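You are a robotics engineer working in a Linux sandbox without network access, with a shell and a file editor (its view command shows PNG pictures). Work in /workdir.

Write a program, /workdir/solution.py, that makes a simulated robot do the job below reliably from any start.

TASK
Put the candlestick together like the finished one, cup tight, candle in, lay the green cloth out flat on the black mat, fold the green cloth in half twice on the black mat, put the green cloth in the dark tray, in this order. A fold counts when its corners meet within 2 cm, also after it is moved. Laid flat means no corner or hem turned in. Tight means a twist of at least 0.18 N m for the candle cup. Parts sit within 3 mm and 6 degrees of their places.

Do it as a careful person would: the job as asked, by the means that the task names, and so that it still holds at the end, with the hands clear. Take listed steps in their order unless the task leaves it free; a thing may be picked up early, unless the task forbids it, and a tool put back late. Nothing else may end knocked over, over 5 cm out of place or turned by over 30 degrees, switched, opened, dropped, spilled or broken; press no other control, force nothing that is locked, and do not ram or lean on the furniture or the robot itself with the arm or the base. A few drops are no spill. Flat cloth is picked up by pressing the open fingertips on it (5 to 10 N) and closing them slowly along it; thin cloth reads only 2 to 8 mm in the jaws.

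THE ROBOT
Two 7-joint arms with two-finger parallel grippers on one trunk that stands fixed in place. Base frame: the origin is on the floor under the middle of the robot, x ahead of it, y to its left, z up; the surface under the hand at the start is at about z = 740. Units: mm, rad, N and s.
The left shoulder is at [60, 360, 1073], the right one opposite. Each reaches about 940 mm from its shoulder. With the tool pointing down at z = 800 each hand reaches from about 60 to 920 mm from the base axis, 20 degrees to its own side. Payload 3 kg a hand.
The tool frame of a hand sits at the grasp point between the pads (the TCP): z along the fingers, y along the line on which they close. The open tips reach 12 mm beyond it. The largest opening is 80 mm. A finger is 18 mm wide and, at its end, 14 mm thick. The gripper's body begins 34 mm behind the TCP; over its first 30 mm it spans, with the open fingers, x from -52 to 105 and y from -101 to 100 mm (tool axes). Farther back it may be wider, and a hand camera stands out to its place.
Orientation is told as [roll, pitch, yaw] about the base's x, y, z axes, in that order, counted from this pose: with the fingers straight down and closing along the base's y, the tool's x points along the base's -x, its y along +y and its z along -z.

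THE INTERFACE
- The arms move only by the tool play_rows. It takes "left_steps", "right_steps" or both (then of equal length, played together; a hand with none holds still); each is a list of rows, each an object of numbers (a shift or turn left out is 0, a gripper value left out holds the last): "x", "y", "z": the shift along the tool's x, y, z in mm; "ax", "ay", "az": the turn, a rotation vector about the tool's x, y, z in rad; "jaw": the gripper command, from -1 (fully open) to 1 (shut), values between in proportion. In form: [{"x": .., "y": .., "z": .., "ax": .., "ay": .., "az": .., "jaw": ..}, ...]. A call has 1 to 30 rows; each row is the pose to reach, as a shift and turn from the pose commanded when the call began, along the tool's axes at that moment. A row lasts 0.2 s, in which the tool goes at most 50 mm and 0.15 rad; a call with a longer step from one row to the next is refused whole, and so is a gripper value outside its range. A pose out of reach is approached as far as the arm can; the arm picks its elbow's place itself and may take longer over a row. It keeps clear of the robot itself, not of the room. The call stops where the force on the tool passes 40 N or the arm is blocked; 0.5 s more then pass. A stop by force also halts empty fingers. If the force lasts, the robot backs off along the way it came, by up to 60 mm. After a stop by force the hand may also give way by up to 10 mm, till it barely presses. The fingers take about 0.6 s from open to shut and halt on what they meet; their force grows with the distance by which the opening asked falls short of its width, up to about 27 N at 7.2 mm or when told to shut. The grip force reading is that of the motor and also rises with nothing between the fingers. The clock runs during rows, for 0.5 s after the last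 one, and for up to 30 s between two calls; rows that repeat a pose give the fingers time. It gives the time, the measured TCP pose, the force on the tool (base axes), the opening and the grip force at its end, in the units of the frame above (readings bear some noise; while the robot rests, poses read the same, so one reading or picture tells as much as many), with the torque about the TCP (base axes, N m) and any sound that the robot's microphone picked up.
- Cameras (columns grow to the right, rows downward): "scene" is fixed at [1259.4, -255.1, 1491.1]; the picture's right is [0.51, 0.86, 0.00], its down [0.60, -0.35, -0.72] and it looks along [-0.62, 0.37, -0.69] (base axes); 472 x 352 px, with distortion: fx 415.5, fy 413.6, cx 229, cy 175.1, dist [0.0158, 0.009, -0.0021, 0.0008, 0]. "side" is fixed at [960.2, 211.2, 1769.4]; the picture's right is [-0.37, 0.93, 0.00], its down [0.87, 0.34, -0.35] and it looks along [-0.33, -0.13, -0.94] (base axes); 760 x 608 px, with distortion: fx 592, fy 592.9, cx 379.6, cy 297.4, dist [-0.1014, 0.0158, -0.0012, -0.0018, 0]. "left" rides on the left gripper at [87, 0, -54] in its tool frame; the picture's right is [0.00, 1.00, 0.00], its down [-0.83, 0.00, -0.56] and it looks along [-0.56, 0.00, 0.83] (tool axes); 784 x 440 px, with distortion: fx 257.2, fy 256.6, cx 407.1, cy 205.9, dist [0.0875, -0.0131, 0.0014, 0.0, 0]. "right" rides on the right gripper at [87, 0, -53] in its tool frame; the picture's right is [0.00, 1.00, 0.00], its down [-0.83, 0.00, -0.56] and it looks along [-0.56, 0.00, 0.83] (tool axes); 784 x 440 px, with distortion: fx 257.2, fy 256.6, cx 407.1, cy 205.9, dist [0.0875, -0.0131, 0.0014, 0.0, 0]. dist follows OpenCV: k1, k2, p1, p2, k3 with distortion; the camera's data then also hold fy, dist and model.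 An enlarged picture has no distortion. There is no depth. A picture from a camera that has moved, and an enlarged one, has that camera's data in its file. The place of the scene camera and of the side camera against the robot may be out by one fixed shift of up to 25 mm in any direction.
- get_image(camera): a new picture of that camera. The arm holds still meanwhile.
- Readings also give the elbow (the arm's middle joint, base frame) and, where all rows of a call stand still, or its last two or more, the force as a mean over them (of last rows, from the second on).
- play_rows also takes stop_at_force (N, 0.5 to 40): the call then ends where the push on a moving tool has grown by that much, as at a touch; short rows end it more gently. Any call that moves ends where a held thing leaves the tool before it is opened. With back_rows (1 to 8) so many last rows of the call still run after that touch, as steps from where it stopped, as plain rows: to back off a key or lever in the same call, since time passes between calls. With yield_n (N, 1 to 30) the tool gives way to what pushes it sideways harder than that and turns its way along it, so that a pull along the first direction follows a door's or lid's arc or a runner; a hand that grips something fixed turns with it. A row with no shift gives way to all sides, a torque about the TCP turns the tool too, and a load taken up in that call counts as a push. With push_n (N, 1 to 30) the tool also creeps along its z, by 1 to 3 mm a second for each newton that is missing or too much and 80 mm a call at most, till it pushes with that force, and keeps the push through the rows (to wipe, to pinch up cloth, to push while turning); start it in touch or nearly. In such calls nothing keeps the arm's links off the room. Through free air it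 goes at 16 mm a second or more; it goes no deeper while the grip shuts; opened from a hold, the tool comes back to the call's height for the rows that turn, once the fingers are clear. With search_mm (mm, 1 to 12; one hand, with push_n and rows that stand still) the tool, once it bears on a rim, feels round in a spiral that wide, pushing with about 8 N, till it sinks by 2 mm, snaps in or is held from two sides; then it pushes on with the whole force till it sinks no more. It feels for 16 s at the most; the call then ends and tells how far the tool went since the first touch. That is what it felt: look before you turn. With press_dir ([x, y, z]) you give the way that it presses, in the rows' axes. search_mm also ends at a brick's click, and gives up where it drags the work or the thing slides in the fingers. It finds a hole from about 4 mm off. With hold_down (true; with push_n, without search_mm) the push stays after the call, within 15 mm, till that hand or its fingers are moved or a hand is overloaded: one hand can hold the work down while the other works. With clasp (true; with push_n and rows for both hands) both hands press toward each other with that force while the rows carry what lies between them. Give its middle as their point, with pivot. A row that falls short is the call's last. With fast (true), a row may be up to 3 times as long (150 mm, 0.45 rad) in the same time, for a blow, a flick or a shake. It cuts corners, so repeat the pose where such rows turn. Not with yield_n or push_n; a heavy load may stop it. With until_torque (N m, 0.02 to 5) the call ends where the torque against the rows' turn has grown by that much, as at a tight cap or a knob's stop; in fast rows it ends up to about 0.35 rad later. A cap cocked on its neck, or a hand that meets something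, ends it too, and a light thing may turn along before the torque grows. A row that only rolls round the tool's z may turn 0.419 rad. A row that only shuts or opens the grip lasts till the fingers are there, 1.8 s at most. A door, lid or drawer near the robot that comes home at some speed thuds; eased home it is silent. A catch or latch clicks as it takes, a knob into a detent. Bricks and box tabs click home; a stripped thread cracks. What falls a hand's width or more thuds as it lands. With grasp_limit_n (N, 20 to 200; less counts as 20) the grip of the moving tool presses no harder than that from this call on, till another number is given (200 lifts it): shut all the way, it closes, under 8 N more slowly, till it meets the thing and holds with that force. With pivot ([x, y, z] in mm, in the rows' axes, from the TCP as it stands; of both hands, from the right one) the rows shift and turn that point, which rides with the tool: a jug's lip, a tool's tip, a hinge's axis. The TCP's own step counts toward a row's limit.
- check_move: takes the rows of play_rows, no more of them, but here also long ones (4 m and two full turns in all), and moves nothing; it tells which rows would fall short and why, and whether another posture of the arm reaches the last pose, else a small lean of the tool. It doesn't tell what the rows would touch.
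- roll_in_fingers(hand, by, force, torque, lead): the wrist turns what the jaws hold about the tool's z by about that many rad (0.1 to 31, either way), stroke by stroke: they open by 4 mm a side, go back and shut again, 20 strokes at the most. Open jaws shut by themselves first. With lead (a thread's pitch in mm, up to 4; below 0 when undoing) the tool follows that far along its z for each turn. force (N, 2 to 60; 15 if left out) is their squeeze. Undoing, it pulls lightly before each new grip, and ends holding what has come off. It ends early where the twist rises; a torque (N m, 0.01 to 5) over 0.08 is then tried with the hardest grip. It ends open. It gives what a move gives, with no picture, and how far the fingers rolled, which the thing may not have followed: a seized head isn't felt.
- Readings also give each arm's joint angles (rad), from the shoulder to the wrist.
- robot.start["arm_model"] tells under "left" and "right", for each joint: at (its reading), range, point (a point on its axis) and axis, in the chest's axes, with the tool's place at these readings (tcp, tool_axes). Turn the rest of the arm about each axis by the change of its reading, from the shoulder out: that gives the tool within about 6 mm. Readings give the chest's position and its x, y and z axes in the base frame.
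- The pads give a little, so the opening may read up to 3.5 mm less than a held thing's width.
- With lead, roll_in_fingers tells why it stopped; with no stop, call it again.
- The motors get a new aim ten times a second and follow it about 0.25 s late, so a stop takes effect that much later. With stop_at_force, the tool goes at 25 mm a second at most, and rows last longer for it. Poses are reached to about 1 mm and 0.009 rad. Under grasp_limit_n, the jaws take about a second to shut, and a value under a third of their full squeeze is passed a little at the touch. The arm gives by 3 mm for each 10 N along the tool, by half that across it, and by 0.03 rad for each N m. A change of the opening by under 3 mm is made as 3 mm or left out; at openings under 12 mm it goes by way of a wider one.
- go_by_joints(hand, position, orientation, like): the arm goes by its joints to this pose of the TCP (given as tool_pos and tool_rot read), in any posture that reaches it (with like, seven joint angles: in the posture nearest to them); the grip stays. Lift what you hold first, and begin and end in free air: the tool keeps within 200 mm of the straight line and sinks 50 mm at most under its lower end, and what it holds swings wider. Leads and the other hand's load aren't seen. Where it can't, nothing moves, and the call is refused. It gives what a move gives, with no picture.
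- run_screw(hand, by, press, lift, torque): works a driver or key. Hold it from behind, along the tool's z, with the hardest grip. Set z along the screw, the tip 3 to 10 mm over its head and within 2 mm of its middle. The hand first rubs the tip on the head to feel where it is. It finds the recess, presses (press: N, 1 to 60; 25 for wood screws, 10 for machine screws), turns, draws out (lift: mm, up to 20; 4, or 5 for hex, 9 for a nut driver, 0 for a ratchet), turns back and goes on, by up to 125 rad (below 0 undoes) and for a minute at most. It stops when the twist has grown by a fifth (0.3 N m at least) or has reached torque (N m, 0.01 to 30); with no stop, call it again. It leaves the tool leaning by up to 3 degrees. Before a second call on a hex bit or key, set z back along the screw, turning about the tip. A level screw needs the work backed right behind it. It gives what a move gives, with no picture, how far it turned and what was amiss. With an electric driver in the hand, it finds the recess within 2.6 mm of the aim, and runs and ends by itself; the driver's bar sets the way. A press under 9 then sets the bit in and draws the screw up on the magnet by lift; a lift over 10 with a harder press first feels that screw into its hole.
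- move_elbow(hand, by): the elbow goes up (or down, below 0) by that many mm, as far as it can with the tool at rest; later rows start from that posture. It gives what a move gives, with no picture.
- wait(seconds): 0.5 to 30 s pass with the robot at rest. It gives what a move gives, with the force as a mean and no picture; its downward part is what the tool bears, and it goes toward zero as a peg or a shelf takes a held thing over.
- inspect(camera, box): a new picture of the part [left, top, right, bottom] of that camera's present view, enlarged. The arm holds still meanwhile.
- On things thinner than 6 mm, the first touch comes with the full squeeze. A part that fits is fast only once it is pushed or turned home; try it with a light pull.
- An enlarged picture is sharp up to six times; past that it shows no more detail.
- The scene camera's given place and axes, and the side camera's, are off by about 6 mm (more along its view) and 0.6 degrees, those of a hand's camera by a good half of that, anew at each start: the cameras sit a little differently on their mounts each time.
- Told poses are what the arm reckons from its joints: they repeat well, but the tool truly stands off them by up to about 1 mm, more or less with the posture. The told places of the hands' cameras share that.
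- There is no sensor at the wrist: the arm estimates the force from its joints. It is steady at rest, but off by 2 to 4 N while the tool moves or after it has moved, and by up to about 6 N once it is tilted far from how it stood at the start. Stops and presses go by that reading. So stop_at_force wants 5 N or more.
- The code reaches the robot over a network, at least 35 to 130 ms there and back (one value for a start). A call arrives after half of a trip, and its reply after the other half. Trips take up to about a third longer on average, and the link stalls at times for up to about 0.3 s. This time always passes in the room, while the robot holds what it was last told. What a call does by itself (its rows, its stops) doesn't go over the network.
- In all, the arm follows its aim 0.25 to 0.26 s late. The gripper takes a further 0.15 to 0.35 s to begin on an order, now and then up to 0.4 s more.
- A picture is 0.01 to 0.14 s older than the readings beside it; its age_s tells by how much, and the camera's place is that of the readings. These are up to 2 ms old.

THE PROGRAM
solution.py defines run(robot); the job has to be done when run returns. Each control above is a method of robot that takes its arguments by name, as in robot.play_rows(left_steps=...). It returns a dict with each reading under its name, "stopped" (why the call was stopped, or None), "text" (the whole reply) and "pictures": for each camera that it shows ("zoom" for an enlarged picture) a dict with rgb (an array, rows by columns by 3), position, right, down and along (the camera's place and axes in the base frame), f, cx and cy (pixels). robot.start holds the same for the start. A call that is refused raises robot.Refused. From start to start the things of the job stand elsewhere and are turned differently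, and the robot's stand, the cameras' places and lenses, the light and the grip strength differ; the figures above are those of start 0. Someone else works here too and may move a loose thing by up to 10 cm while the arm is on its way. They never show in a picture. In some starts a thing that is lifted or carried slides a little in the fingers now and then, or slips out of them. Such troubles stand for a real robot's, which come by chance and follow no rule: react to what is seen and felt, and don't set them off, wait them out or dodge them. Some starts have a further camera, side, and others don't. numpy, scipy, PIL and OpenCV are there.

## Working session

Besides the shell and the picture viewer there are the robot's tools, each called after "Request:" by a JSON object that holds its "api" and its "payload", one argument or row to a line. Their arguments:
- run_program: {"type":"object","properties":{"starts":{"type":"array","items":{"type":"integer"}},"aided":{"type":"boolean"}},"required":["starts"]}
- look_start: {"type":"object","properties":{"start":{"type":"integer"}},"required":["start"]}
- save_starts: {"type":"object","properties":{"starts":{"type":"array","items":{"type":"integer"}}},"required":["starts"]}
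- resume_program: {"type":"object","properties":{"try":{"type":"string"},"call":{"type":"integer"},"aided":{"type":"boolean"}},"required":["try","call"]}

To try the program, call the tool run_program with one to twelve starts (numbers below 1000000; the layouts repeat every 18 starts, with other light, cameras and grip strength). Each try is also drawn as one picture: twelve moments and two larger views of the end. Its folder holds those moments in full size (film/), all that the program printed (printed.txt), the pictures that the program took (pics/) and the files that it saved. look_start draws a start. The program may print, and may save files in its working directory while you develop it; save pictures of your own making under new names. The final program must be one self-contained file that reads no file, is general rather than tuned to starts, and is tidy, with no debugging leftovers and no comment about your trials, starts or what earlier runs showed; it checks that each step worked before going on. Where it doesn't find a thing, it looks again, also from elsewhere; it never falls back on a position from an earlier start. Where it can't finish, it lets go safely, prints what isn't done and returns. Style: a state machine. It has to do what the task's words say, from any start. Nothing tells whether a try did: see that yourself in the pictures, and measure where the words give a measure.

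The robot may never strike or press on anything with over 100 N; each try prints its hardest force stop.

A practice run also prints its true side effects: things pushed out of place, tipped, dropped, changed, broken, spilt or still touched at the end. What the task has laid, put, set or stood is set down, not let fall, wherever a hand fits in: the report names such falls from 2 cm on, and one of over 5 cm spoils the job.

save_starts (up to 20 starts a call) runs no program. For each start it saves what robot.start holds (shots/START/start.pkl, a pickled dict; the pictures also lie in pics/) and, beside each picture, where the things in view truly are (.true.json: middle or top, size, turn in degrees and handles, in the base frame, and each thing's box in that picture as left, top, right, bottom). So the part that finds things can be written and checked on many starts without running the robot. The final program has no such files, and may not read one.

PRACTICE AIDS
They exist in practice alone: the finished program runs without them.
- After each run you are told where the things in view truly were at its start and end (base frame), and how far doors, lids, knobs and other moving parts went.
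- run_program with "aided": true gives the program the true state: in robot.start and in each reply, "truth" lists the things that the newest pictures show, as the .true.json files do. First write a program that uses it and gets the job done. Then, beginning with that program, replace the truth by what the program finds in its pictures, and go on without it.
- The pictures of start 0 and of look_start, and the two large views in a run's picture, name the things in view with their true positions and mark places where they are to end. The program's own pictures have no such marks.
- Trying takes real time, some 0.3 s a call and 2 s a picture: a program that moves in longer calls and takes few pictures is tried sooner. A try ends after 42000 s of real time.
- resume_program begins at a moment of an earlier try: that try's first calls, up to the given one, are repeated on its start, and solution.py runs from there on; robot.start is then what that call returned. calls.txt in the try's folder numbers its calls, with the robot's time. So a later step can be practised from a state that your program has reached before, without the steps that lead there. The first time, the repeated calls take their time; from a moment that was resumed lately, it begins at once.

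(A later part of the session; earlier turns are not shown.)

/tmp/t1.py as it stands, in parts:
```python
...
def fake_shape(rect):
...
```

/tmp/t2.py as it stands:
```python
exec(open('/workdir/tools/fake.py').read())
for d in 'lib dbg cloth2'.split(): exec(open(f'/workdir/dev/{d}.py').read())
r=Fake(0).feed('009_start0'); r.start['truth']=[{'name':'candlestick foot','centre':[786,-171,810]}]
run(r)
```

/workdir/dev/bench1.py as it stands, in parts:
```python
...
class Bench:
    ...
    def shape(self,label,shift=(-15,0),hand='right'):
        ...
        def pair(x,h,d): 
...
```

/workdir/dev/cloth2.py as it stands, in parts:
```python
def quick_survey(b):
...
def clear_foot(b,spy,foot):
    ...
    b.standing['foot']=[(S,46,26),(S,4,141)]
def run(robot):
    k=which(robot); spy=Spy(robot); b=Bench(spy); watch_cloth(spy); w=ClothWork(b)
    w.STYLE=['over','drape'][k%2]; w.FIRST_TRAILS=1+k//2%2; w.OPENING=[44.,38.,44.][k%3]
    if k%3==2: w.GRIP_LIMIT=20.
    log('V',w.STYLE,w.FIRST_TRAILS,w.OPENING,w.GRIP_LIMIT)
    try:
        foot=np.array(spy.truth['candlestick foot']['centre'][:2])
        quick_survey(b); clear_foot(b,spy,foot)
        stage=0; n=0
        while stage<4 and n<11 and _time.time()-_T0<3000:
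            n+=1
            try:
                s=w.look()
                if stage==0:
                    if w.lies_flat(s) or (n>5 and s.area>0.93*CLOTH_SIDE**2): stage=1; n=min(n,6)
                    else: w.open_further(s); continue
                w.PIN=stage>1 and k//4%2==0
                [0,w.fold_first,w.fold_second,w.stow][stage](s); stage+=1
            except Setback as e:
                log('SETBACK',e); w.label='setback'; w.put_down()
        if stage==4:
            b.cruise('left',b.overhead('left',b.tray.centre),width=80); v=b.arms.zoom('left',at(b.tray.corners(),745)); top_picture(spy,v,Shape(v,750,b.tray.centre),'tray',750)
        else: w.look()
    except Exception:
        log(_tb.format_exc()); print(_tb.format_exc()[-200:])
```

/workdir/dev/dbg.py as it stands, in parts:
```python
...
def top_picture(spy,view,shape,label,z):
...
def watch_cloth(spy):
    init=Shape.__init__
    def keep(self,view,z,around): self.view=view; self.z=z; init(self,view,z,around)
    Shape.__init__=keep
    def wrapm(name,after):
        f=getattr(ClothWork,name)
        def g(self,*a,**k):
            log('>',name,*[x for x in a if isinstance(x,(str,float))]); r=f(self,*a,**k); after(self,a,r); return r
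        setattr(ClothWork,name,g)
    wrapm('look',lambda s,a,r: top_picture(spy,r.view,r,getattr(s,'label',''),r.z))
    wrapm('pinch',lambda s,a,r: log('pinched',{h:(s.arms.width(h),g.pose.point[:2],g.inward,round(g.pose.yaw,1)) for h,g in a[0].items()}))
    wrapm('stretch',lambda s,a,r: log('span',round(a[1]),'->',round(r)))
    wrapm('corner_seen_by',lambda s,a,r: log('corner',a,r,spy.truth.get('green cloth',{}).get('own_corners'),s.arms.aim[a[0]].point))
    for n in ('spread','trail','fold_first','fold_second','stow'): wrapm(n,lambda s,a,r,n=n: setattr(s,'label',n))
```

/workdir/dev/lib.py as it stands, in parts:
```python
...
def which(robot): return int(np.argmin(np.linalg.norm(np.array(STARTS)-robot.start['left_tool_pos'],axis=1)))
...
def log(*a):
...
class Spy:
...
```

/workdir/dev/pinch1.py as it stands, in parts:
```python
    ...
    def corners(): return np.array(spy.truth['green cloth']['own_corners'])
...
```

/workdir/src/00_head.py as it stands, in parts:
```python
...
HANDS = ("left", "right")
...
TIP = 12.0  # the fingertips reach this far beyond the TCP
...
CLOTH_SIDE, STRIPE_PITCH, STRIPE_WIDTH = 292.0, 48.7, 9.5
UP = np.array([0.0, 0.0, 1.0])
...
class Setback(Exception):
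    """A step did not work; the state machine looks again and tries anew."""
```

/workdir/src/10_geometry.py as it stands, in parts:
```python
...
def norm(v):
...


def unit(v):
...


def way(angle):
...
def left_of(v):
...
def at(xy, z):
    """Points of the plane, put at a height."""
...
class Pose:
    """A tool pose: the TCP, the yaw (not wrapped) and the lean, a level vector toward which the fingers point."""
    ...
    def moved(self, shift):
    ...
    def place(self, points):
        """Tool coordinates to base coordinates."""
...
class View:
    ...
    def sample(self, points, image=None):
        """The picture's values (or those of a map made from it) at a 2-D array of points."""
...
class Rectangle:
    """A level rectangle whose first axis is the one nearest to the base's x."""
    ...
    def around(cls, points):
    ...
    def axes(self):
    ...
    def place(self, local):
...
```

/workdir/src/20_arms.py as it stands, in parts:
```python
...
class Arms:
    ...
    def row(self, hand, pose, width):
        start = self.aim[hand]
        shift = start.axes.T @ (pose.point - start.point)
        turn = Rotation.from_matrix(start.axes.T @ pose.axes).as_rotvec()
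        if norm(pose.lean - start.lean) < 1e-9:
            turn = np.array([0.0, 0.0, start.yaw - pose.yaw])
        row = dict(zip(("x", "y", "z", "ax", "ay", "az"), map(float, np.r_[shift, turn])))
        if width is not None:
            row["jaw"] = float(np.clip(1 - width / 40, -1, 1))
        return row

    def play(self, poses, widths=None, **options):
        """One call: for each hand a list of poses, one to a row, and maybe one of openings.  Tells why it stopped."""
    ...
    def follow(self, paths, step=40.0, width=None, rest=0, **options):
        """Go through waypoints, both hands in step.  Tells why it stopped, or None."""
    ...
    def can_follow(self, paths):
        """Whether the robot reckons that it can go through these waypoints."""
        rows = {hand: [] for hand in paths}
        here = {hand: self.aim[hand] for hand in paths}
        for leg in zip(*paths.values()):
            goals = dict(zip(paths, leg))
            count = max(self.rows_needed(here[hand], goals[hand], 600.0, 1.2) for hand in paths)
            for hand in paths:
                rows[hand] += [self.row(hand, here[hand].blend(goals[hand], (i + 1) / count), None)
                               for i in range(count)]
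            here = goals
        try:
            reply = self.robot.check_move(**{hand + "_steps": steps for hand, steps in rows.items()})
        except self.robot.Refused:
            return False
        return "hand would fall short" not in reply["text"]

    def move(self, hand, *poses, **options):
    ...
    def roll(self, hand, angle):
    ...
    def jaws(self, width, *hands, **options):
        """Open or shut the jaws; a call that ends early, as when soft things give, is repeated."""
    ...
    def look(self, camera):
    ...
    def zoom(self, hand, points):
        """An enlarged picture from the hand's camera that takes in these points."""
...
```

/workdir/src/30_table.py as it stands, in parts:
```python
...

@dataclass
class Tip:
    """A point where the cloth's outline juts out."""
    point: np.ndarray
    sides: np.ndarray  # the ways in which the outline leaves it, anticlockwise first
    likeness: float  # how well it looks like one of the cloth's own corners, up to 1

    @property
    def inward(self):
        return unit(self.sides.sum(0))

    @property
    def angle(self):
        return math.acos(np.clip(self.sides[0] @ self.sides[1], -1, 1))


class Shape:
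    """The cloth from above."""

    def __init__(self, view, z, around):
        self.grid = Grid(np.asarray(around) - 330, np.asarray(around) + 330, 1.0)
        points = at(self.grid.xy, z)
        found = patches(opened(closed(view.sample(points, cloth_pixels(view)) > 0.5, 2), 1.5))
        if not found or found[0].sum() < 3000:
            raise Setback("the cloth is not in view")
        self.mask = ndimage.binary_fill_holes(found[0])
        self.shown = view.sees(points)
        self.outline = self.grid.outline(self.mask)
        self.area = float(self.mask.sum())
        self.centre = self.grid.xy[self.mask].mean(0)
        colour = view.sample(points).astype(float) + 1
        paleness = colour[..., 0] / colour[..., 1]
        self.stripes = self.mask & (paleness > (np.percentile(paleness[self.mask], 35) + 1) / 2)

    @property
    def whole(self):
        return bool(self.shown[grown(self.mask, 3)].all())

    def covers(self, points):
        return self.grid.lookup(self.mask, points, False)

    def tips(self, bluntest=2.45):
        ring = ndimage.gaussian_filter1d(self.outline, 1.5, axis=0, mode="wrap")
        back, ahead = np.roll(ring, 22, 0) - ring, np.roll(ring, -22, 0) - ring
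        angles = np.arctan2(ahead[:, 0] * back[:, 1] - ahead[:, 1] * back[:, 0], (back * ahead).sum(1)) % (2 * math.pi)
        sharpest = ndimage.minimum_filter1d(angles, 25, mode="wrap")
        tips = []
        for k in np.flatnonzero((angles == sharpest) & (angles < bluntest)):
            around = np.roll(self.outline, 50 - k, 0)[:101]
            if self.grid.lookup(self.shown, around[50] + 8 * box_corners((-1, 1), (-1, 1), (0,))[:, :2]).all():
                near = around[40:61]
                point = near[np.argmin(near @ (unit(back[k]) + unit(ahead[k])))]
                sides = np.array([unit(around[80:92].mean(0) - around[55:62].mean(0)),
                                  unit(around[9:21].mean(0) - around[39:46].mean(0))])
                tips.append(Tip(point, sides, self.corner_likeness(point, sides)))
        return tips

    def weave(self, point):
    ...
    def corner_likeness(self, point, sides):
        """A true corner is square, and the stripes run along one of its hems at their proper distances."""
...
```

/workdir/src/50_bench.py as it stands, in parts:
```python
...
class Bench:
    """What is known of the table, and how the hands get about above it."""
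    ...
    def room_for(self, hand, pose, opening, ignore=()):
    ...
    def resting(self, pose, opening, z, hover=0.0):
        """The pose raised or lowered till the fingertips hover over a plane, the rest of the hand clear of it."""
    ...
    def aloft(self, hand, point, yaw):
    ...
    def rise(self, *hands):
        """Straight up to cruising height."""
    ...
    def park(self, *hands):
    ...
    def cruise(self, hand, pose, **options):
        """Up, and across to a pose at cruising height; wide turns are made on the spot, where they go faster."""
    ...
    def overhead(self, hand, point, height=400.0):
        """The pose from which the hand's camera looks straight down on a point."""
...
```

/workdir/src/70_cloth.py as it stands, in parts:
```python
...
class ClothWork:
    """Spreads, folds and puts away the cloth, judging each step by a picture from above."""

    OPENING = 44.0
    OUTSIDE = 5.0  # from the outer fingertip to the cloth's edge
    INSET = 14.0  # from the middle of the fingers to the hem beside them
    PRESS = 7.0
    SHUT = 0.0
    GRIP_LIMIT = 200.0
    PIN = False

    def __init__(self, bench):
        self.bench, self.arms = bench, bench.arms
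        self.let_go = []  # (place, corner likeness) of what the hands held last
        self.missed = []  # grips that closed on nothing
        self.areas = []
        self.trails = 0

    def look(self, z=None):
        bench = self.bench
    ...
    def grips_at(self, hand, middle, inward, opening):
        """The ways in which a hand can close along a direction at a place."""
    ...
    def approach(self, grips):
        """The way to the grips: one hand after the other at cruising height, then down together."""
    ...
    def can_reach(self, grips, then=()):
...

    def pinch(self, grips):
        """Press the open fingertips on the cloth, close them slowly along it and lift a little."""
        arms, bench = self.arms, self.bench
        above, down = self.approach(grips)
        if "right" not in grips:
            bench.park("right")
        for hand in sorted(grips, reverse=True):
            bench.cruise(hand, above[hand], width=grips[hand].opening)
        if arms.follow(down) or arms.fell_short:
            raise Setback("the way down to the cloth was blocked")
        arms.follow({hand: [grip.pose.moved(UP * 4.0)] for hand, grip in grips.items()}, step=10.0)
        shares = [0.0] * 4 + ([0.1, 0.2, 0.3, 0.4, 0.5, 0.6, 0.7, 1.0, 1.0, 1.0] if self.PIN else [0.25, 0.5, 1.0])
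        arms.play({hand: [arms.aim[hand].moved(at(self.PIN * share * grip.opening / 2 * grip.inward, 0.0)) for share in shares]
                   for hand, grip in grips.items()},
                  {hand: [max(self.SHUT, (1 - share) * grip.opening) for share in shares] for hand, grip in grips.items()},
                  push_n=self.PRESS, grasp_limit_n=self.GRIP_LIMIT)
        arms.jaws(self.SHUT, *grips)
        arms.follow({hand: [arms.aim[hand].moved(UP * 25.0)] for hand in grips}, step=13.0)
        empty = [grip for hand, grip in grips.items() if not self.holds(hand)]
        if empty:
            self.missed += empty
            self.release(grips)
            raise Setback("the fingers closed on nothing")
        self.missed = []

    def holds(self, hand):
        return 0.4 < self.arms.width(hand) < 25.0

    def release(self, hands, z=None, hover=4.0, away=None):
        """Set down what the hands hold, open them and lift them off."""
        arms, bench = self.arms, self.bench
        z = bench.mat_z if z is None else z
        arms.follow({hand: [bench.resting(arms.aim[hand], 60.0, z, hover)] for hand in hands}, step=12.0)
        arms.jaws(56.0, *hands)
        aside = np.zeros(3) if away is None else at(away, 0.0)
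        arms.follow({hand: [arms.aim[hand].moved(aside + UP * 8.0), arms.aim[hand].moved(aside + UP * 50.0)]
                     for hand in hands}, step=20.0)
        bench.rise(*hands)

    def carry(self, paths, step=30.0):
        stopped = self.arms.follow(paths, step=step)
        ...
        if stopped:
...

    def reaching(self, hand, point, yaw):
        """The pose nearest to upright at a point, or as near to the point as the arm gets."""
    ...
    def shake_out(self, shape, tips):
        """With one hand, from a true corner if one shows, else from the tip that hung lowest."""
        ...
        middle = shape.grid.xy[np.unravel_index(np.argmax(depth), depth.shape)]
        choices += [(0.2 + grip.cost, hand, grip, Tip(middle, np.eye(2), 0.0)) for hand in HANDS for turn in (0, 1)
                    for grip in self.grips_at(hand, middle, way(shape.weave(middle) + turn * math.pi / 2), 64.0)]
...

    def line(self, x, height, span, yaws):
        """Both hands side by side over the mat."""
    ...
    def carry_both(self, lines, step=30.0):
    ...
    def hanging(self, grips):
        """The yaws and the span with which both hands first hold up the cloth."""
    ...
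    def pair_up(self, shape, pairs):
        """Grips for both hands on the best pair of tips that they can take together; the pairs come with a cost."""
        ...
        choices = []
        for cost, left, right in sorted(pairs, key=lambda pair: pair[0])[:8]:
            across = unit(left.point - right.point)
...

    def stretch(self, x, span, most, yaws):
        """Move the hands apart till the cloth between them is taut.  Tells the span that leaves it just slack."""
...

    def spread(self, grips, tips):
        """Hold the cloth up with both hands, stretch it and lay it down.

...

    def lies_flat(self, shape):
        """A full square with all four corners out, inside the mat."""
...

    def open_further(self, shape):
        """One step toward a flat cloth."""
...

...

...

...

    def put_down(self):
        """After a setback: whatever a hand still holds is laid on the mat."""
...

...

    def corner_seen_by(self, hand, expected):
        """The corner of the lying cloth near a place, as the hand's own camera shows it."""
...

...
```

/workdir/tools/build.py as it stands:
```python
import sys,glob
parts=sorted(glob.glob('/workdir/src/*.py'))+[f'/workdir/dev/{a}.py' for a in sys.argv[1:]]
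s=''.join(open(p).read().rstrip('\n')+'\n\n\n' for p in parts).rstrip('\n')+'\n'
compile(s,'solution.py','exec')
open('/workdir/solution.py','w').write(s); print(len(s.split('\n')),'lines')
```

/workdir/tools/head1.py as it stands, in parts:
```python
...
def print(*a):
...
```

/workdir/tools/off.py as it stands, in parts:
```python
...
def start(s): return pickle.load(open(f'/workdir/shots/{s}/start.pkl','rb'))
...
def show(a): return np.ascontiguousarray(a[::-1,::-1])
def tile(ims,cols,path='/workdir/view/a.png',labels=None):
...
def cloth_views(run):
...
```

```bash
cd /workdir; cp -r src /tmp/src_011; python - <<'EOF'
import re
p='src/20_arms.py'; s=open(p).read()
s=s.replace("""            turn = np.array([0.0, 0.0, start.yaw - pose.yaw])
""","""            turn = np.array([0.0, 0.0, start.yaw - pose.yaw])
        elif abs(pose.yaw - start.yaw) > math.pi:
            turn *= 1 - 2 * math.pi / norm(turn)
""")
s=s.replace('return "hand would fall short" not in reply["text"]','return "would fall short" not in reply["text"]')
open(p,'w').write(s)

p='src/30_table.py'; s=open(p).read()
a=s.index('@dataclass\nclass Tip:'); b=s.index('class Shape:')
s=s[:a]+'''@dataclass
class Tip:
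    """A point of the cloth's outline that is worth a pinch."""
    point: np.ndarray
    inward: np.ndarray
    sides: np.ndarray  # the ways in which the outline leaves it
    likeness: float  # how well it looks like one of the cloth's own corners, up to 1


'''+s[b:]
s=s.replace("tips.append(Tip(point, sides, self.corner_likeness(point, sides)))\n        return tips\n","""tips.append(Tip(point, unit(sides.sum(0)), sides, self.corner_likeness(point, sides)))
        return tips

    def hem_ends(self, tip):
        \"\"\"How far the outline runs straight on from a tip: a point near the end of each long run.\"\"\"
        ring = np.roll(self.outline, -np.argmin(np.linalg.norm(self.outline - tip.point, axis=1)), 0) - tip.point
        ends = []
        for turning in (1, -1):
            run = ring[::turning]
            straight = [k for k in range(40, min(len(run) // 2, 330), 4) if norm(run[k]) < CLOTH_SIDE
                        and np.abs(run[:k] @ left_of(unit(run[k]))).max() < 8.0]
            if straight and norm(run[straight[-1]]) > 175.0:
                along = unit(run[straight[-1]])
                for back in (30.0, 70.0):
                    point = tip.point + run[np.argmin(np.abs(run[:straight[-1]] @ along - norm(run[straight[-1]]) + back))]
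                    ends.append(Tip(point, turning * left_of(along), np.array([along, -along]), 0.0))
        return ends
""")
open(p,'w').write(s)

p='src/70_cloth.py'; s=open(p).read()
s=s.replace("""    PRESS = 7.0
    SHUT = 0.0
    GRIP_LIMIT = 200.0
    PIN = False
""","""    PRESS = 7.0
    FOLD_OPENING = 56.0
    SECOND_OPENING = 64.0
    SECOND_SHIFT = 0.0
    PIN = True
""")
s=s.replace("""        self.areas = []
        self.trails = 0
""","""        self.areas = []
        self.turn_over = False  # whether the cloth has to be turned over before it is laid out again
""")
a=s.index("    def pinch(self, grips):"); b=s.index("    def holds(self, hand):")
s=s[:a]+'''    def pinch(self, grips, pin=False):
        """Press the open fingertips on the cloth, close them slowly along it and lift a little.

        With pin, the inner fingertip stays where it is, so that it does not shift one layer on another."""
        arms, bench = self.arms, self.bench
        above, down = self.approach(grips)
        if "right" not in grips:
            bench.park("right")
        for hand in sorted(grips, reverse=True):
            bench.cruise(hand, above[hand], width=grips[hand].opening)
        if arms.follow(down) or arms.fell_short:
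            raise Setback("the way down to the cloth was blocked")
        arms.follow({hand: [grip.pose.moved(UP * 4.0)] for hand, grip in grips.items()}, step=10.0)
        shares = [0.0] * 4 + ([0.1, 0.2, 0.3, 0.4, 0.5, 0.6, 0.7, 1.0, 1.0, 1.0] if pin else [0.25, 0.5, 1.0])
        arms.play({hand: [arms.aim[hand].moved(at(pin * share * grip.opening / 2 * grip.inward, 0.0)) for share in shares]
                   for hand, grip in grips.items()},
                  {hand: [(1 - share) * grip.opening for share in shares] for hand, grip in grips.items()},
                  push_n=self.PRESS, grasp_limit_n=200.0)
        arms.jaws(0.0, *grips)
        arms.follow({hand: [arms.aim[hand].moved(UP * 25.0)] for hand in grips}, step=13.0)
        empty = [grip for hand, grip in grips.items() if not self.holds(hand)]
        if empty:
            self.missed += empty
            self.release(grips)
            raise Setback("the fingers closed on nothing")
        self.missed = []

'''+s[b:]
a=s.index("    def release(self, hands"); b=s.index("    def carry(self, paths")
s=s[:a]+'''    def release(self, hands, z=None, hover=4.0, widest=56.0, stroke=(0.0, 0.0, 8.0)):
        """Set down what the hands hold, open them as far as there is room, stroke away and lift them off."""
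        arms, bench = self.arms, self.bench
        z = bench.mat_z if z is None else z
        low = {hand: bench.resting(arms.aim[hand], widest, z, hover) for hand in hands}
        opening = next((width for width in np.arange(widest, 16.0, -8.0)
                        if all(bench.room_for(hand, pose, width) >= 5.0 for hand, pose in low.items())), 16.0)
        arms.follow({hand: [pose] for hand, pose in low.items()}, step=12.0)
        arms.jaws(opening, *hands)
        arms.follow({hand: [pose.moved(stroke), pose.moved(stroke + UP * 12.0), pose.moved(stroke + UP * 50.0)]
                     for hand, pose in low.items()}, step=15.0)
        bench.rise(*hands)

'''+s[b:]
s=s.replace("Tip(middle, np.eye(2), 0.0)","Tip(middle, way(0.0), np.eye(2), 0.0)")
a=s.index("    def spread(self, grips, tips):"); b=s.index("    def lies_flat(self, shape):")
s=s[:a]+'''    @property
    def before_table(self):
        return self.bench.mat.corners()[:, 0].min() - 80.0

    def spread(self, grips, tips):
        """Hold the cloth up with both hands, stretch it and lay it down.

        Two corners of one hem are laid down toward the robot, which leaves the cloth flat.  Anything else is drawn
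        in over the table's edge, which strokes out the corners that hang free and leaves them within reach."""
        arms, bench = self.arms, self.bench
        middle, out = bench.mat.centre[0], self.before_table
        self.pinch(grips)
        yaws, span = self.hanging(grips)
        lifted = {hand: self.reaching(hand, at(grip.pose.point, bench.mat_z + 170.0), grip.pose.yaw)
                  for hand, grip in grips.items()}
        self.carry_both([lifted, self.line(middle - 100.0, 330.0, span, yaws)], 40.0)
        span = self.stretch(middle - 100.0, span, CLOTH_SIDE + 50.0, yaws)
        hem = min(tip.likeness for tip in tips) > 0.45 and abs(span - (CLOTH_SIDE - 2 * self.INSET)) < 20.0
        self.turn_over = hem and not self.turn_over
        if self.turn_over:
            end = middle - CLOTH_SIDE / 2 + 12.0
            self.carry_both([self.line(end + 295.0, 312.0, span, yaws)], 35.0)
            stops = ((225, 285), (45, 60), (0, 22))
            self.carry_both([self.line(end + x, height, span, yaws) for x, height in stops], 44.0)
            self.release(HANDS, stroke=(-12.0, 0.0, 8.0))
        else:
            self.carry_both([self.line(out, 330.0, span, yaws)], 30.0)
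            stops = ((out, 120), (out + 90, 80), (middle + 100, 45))
            self.carry_both([self.line(x, height, span, yaws) for x, height in stops], 35.0)
            self.release(HANDS, hover=8.0)
        self.let_go = [(arms.aim[hand].point[:2], tip.likeness) for hand, tip in zip(HANDS, tips)]

'''+s[b:]
a=s.index("    def open_further(self, shape):"); b=s.index("    def put_down(self):")
s=s[:a]+'''    def pairs(self, shape, tips):
        """Pairs of places to hold the cloth up by, with their costs: the best are the two ends of one hem."""
        def worth(tip):
            return max([tip.likeness] + [0.75 * was for place, was in self.let_go if norm(place - tip.point) < 50.0])

        def along_side(tip, other):
            return float((tip.sides @ unit(other.point - tip.point)).max() > 0.95) * min(1.0, worth(tip) + 0.3)

        couples = [(-worth(one) - worth(other), one, other) for one, other in itertools.combinations(tips, 2)
                   if max(worth(one), worth(other)) > 0.45]
        couples += [(-1.2 * tip.likeness, tip, end) for tip in tips if tip.likeness > 0.6 for end in shape.hem_ends(tip)]
        pairs = []
        for cost, one, other in couples:
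            length = norm(one.point - other.point)
            cost += max(0.0, CLOTH_SIDE - length) / 250.0 + 0.8 * (length > CLOTH_SIDE + 35.0)
            cost -= 0.25 * (along_side(one, other) + along_side(other, one))
            for left, right in ((one, other), (other, one)):
                across = unit(left.point - right.point)
                if length > 150.0 and across[1] > -0.25:
                    pairs.append((cost + 0.15 * (1 - across[1]), left, right))
        return pairs

    def open_further(self, shape):
        """One step toward a flat cloth."""
        tips = shape.tips()
        share = shape.area / CLOTH_SIDE ** 2
        self.areas.append(share)
        stalled = len(self.areas) > 3 and max(self.areas[-3:]) < min(0.75, max(self.areas[:-3]) + 0.03)
        if share > 0.27 and not stalled:
            grips, chosen = self.pair_up(shape, self.pairs(shape, tips))
            if grips:
                return self.spread(grips, chosen)
        self.areas, self.turn_over = [], False
        self.shake_out(shape, tips)

'''+s[b:]
s=s.replace("for cost, left, right in sorted(pairs, key=lambda pair: pair[0])[:8]:","for cost, left, right in sorted(pairs, key=lambda pair: pair[0])[:14]:")
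a=s.index("    def corner_seen_by(self")
s=s[:a]+'''    def double(self, grips, yaws, places):
        """Lift the cloth by its middle line, so that its halves hang together, and draw it in over the table's edge."""
        bench, out = self.bench, self.before_table
        self.pinch(grips)
        end = bench.mat.centre[0] - 15.0
        self.carry({hand: [self.reaching(hand, at(grip.pose.point, bench.mat_z + 185.0), grip.pose.yaw)]
                    for hand, grip in grips.items()}, 25.0)
        for stops, step in ((((out, 185),), 30.0), (((out, 75), (out + 90, 55), (end - 30, 30), (end, 24)), 20.0)):
            self.carry({hand: [self.reaching(hand, (x, places[hand], bench.mat_z + height), yaws[hand])
                               for x, height in stops] for hand in grips}, step)
        self.release(grips, hover=2.0 + 8.0 / len(grips), widest=32.0, stroke=(50.0, 0.0, 0.0))

    def fold_first(self, shape):
        """Both hands take the middles of the side hems."""
        tips = shape.tips()
        near_right, far_right, far_left, near_left = (min((tip.point for tip in tips), key=lambda point: norm(point - corner))
                                                      for corner in Rectangle.around(shape.outline).corners())
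        middles = {"left": (near_left + far_left) / 2, "right": (near_right + far_right) / 2}
        across = unit(middles["left"] - middles["right"])
        options = []
        for hand, side in zip(HANDS, (1, -1)):
            edge = next(d for d in range(-25, 100) if shape.covers(middles[hand] - side * d * across))
            middle = middles[hand] - side * (edge + 16.0) * across
            options.append(sorted(self.grips_at(hand, middle, left_of(across), self.FOLD_OPENING),
                                  key=lambda grip: abs(grip.pose.yaw + side * math.pi / 2)))
        for both in itertools.product(*options):
            grips = dict(zip(HANDS, both))
            if self.can_reach(grips):
                yaws, span = self.hanging(grips)
                middle = self.bench.mat.centre[1] - 5.0
                return self.double(grips, yaws, {"left": middle + span / 2 + 4.0, "right": middle - span / 2 - 4.0})
        raise Setback("the side hems cannot be pinched")

    def left_grip(self, middle, inward, opening, yaw):
        grips = self.grips_at("left", middle, inward, opening)
        for grip in sorted(grips, key=lambda grip: grip.cost + abs(grip.pose.yaw - yaw)):
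            if self.can_reach({"left": grip}):
                return grip
        raise Setback("the folded cloth cannot be pinched")

    def fold_second(self, shape):
        """The left hand takes the middle of the strip."""
        strip = Rectangle.around(shape.outline)
        grip = self.left_grip(strip.place([self.SECOND_SHIFT, 0.0]), strip.axes[1], self.SECOND_OPENING, 0.0)
        self.double({"left": grip}, {"left": grip.pose.yaw - strip.yaw - math.pi / 2}, {"left": self.bench.mat.centre[1] + 40.0})

    def stow(self, shape):
        """The left hand takes the packet by its last fold and draws it into the tray, over the near rim."""
        bench, tray = self.bench, self.bench.tray
        packet = Rectangle.around(shape.outline)
        inward, opening = -packet.axes[0], self.OPENING + 4.0
        edge = next(d for d in range(400) if not shape.covers(packet.centre - d * inward))
        grip = self.left_grip(packet.centre + (opening / 2 - edge - self.OUTSIDE) * inward, inward, opening, -math.pi / 2)
        self.pinch({"left": grip}, pin=self.PIN)
        yaw = grip.pose.yaw + tray.yaw - packet.yaw
        rim = -tray.size[0] / 2
        self.carry({"left": [self.reaching("left", at(grip.pose.point[:2] + 30.0 * inward, bench.mat_z + 185.0), grip.pose.yaw)]}, 25.0)
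        for stops, step in ((((-35, 185),), 30.0), (((-35, 145), (40, 135), (85, 105), (120, 65), (158, 34)), 15.0)):
            self.carry({"left": [self.reaching("left", at(tray.place([rim + x, 0.0]), bench.table_z + height), yaw)
                                 for x, height in stops]}, step)
        self.release(["left"], z=bench.table_z + 5.0, hover=10.0, widest=20.0, stroke=at(26.0 * tray.axes[0], 0.0))

    def pat(self, points, z):
        """Press down what stands up at these places."""
        arms, bench = self.arms, self.bench
        bench.cruise("left", bench.aloft("left", points[0], -math.pi / 2), width=0.0)
        for point in points:
            pose = self.reaching("left", at(point, z + TIP), -math.pi / 2)
            arms.move("left", pose.moved(UP * 50.0), pose.moved(UP * 30.0))
            arms.move("left", pose, step=5.0, stop_at_force=6.0)
            arms.move("left", pose.moved(UP * 50.0))
'''
open(p,'w').write(s)

p='dev/dbg.py'; s=open(p).read()
s=re.sub(r"    wrapm\('corner_seen_by'.*\n","",s)
s=s.replace("lambda s,a,r,n=n: setattr(s,'label',n))","lambda s,a,r,n=n: setattr(s,'label',n if n!='spread' else 'toward' if s.turn_over else 'away'))")
open(p,'w').write(s)
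p='dev/cloth2.py'; s=open(p).read()
s=s[:s.index('def run(robot):')]+'''def side_shot(spy,b,name,pts):
    a=b.arms; b.park('right'); p=np.mean(pts,0)
    b.cruise('left',Pose(at(p+[-215,0],1060),-math.pi,(0.45,0)),width=80); a.move('left',Pose(at(p+[-125,0],810),-math.pi,(0.45,0)))
    v=a.zoom('left',np.r_[at(pts,740),at(pts,790)]); cv2.imwrite(f'side_{name}.png',v.rgb[:,:,::-1]); b.rise('left')
def run(robot):
    k=which(robot); spy=Spy(robot); b=Bench(spy); watch_cloth(spy); w=ClothWork(b)
    w.FOLD_OPENING=[48.,62.,76.][k%3]; w.SECOND_OPENING=[56.,76.][k%2]; w.SECOND_SHIFT=[0.,0.,25.,25.][k%4]; w.PIN=k<6
    log('V',w.FOLD_OPENING,w.SECOND_OPENING,w.SECOND_SHIFT,w.PIN)
    try:
        quick_survey(b); b.cruise('right',Pose((700,b.mat.centre[1]-260,1060),0.3)); b.arms.look('right')
        clear_foot(b,spy,np.array(spy.truth['candlestick foot']['centre'][:2]))
        stage=0; n=0
        while stage<4 and n<12 and _time.time()-_T0<3000:
            n+=1
            try:
                s=w.look()
                if stage==0:
                    if w.lies_flat(s) or (n>5 and s.area>0.93*CLOTH_SIDE**2): stage=1; n=min(n,6)
                    else: w.open_further(s); continue
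                [0,w.fold_first,w.fold_second,w.stow][stage](s); stage+=1
            except Setback as e:
                log('SETBACK',e); w.label='setback'; w.put_down()
        if stage==4:
            for name in ('tray','pat'):
                b.cruise('left',b.overhead('left',b.tray.centre),width=80); v=b.arms.zoom('left',at(b.tray.corners(),745)); s=Shape(v,750,b.tray.centre); top_picture(spy,v,s,name,750)
                r=Rectangle.around(s.outline)
                if name=='tray': w.pat([r.place(r.size*[-.5,.5]+[16,-14]),r.place(r.size*[.5,0]-[16,0])],745)
        else: w.look()
    except Exception:
        log(_tb.format_exc()); print(_tb.format_exc()[-200:])
'''
open(p,'w').write(s)
EOF
cat > /tmp/t4.py <<'EOF'
exec(open('/workdir/tools/fake.py').read())
exec(open('/tmp/t1.py').read().split('\n',1)[1].split('for cx in')[0])
ims=[]
for run,n in [(2,2),(2,7),(2,8),(2,11),(4,4),(4,5),(6,2),(6,9),(9,2),(9,3),(9,4),(9,6),(11,2),(11,4),(11,7),(11,8),(7,5),(7,6)]:
    l,v,tc,o=cloth_views(f'011_start{run}')[n-1]
    s=Shape(v,745,c); tips=s.tips(); b.park('left'); b.cruise('right',b.overhead('right',c)); w.let_go=[]
    g,ch=w.pair_up(s,w.pairs(s,tips)); im=np.ascontiguousarray(v.sample(at(s.grid.xy,745)))
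    px=lambda p:tuple(int(q) for q in (np.asarray(p)[:2]-s.grid.low)[::-1])
    for p in tc: cv2.drawMarker(im,px(p),(255,0,255),cv2.MARKER_TILTED_CROSS,9,2)
    if g:
        for h,x in g.items(): cv2.line(im,px(x.pose.point[:2]-x.inward*22),px(x.pose.point[:2]+x.inward*22),(255,0,0) if h=='left' else (0,0,255),4)
        w.turn_over=False; w.spread(g,ch)
    ims.append(cv2.resize(show(im)[110:-110,110:-110],(220,220),interpolation=cv2.INTER_AREA))
tile(ims,9)
for f,rect in ((w.fold_first,Rectangle(np.array([755,80.]),np.array([292.,292]),0.05)),(w.fold_second,Rectangle(np.array([690,80.]),np.array([146.,292]),0.03)),(w.stow,Rectangle(np.array([690,130.]),np.array([146.,146]),0.03))):
    b.park('left'); b.cruise('right',b.overhead('right',c)); f(fake_shape(rect)); print(f.__name__,'ok')
w.pat([np.array([680,460.]),np.array([800,400.])],745)
EOF
python /tmp/t4.py 2>&1 | tail -20
```

```text
   reach! right [795.   -43.69 760.  ] 1.57 [0. 0.] -1
fold_first ok
fold_second ok
stow ok
```

View /workdir/view/a.png

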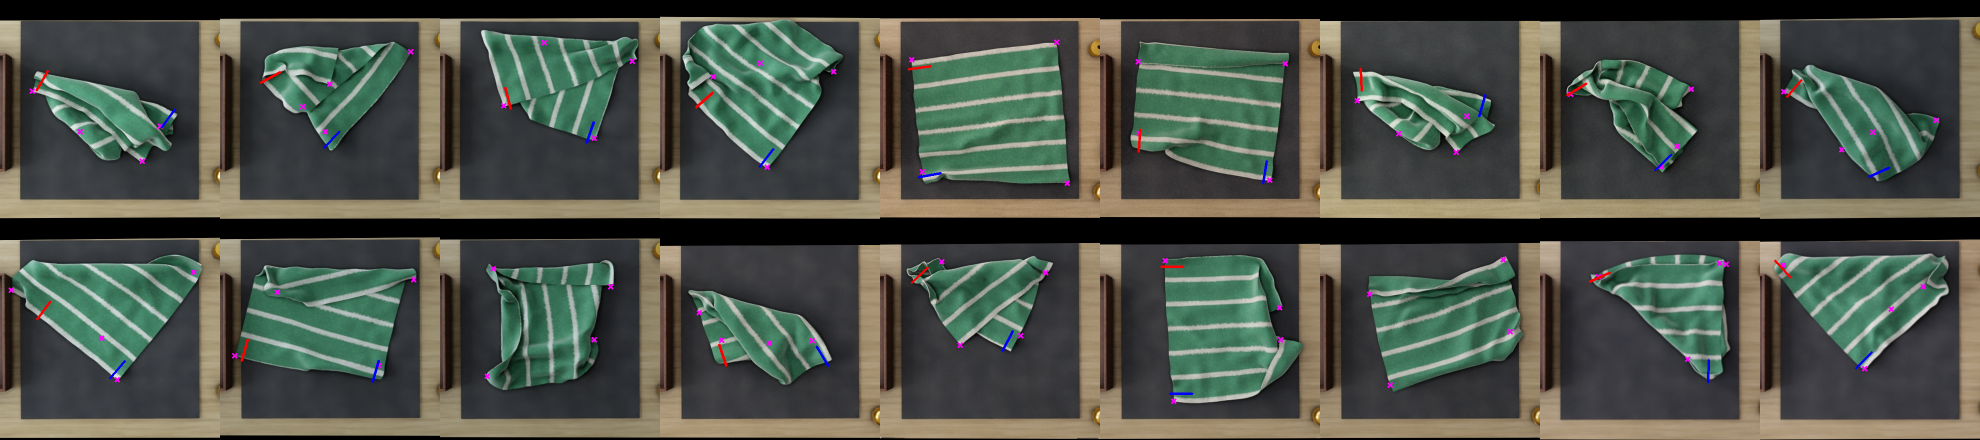

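```bash
cd /workdir; python - <<'EOF'
p='src/70_cloth.py'; s=open(p).read()
s=s.replace("""itertools.combinations(tips, 2)
                   if max(worth(one), worth(other)) > 0.45]""","itertools.combinations(tips, 2)]")
s=s.replace("end = bench.mat.centre[0] - 15.0\n","end = bench.mat.centre[0] - 25.0\n")
open(p,'w').write(s)
EOF
python /tmp/t4.py | tail; python tools/build.py lib dbg cloth2; cd /tmp/w; rm -f log.txt; python /tmp/t2.py; grep -c . log.txt; grep -i -A8 traceback log.txt | head
```

```text
fold_first ok
fold_second ok
stow ok
1364 lines
294
```

```bash
cd /workdir && ls && wc -l src/* dev/* && cat dev/cloth2.py
```

```text
dev
pics
runs
shots
solution.py
src
start0
tools
view
   35 src/00_head.py
  270 src/10_geometry.py
  178 src/20_arms.py
  231 src/30_table.py
  129 src/50_bench.py
  408 src/70_cloth.py
  105 dev/bench1.py
  138 dev/cloth1.py
   49 dev/cloth2.py
   27 dev/dbg.py
   30 dev/lib.py
   35 dev/pinch1.py
 1635 total
def quick_survey(b):
    a=b.arms
    views=[a.view(a.reading['pictures'][h],h) for h in HANDS]
    b.mat=find_mat(views,b.table_z); c=b.mat.centre
    b.park('left','right')
    for p in [b.overhead('left',c+[-15,20]),Pose(at(c+[-60,230],1060),-1.57)]:
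        b.cruise('left',p); views.append(a.look('left'))
    b.park('left')
    for p in [Pose(at(c+[-130,-130],1060),0),Pose(at(c+[-20,-170],1060),1.57),b.overhead('right',c+[-15,-20])]:
        b.cruise('right',p); views.append(a.look('right'))
    b.mat,a.camera_error=fit_mat_and_cameras(views,b.mat,b.table_z)
    log('mat',b.mat,{h:np.r_[e[:3],e[3:]*1000] for h,e in a.camera_error.items()})
    b.tray=Rectangle(c+[-5,310],np.array([225.,225]),0)
    o=b.tray.outside(b.grid.xy); b.note_heights(np.where((o<0)&(o>-8),25.0,0.0)); b.top=b.grid.xy[...,0]>560
def clear_foot(b,spy,foot):
    a=b.arms; S=np.array([612.,b.mat.centre[1]-435]); y=0.3
    b.cruise('right',Pose(at(foot,1060),y),width=30); a.move('right',Pose(at(foot,866),y)); a.jaws(0,'right')
    a.move('right',Pose(at(foot,1000),y),Pose(at(S,1000),y),Pose(at(S,872),y),step=30); a.move('right',Pose(at(S,866),y),step=3); a.jaws(40,'right'); b.rise('right')
    b.standing['foot']=[(S,46,26),(S,4,141)]
def side_shot(spy,b,name,pts):
    a=b.arms; b.park('right'); p=np.mean(pts,0)
    b.cruise('left',Pose(at(p+[-215,0],1060),-math.pi,(0.45,0)),width=80); a.move('left',Pose(at(p+[-125,0],810),-math.pi,(0.45,0)))
    v=a.zoom('left',np.r_[at(pts,740),at(pts,790)]); cv2.imwrite(f'side_{name}.png',v.rgb[:,:,::-1]); b.rise('left')
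def run(robot):
    k=which(robot); spy=Spy(robot); b=Bench(spy); watch_cloth(spy); w=ClothWork(b)
    w.FOLD_OPENING=[48.,62.,76.][k%3]; w.SECOND_OPENING=[56.,76.][k%2]; w.SECOND_SHIFT=[0.,0.,25.,25.][k%4]; w.PIN=k<6
    log('V',w.FOLD_OPENING,w.SECOND_OPENING,w.SECOND_SHIFT,w.PIN)
    try:
        quick_survey(b); b.cruise('right',Pose((700,b.mat.centre[1]-260,1060),0.3)); b.arms.look('right')
        clear_foot(b,spy,np.array(spy.truth['candlestick foot']['centre'][:2]))
        stage=0; n=0
        while stage<4 and n<12 and _time.time()-_T0<3000:
            n+=1
            try:
                s=w.look()
                if stage==0:
                    if w.lies_flat(s) or (n>5 and s.area>0.93*CLOTH_SIDE**2): stage=1; n=min(n,6)
                    else: w.open_further(s); continue
                [0,w.fold_first,w.fold_second,w.stow][stage](s); stage+=1
            except Setback as e:
                log('SETBACK',e); w.label='setback'; w.put_down()
        if stage==4:
            for name in ('tray','pat'):
                b.cruise('left',b.overhead('left',b.tray.centre),width=80); v=b.arms.zoom('left',at(b.tray.corners(),745)); s=Shape(v,750,b.tray.centre); top_picture(spy,v,s,name,750)
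                r=Rectangle.around(s.outline)
                if name=='tray': w.pat([r.place(r.size*[-.5,.5]+[16,-14]),r.place(r.size*[.5,0]-[16,0])],745)
        else: w.look()
    except Exception:
        log(_tb.format_exc()); print(_tb.format_exc()[-200:])
```

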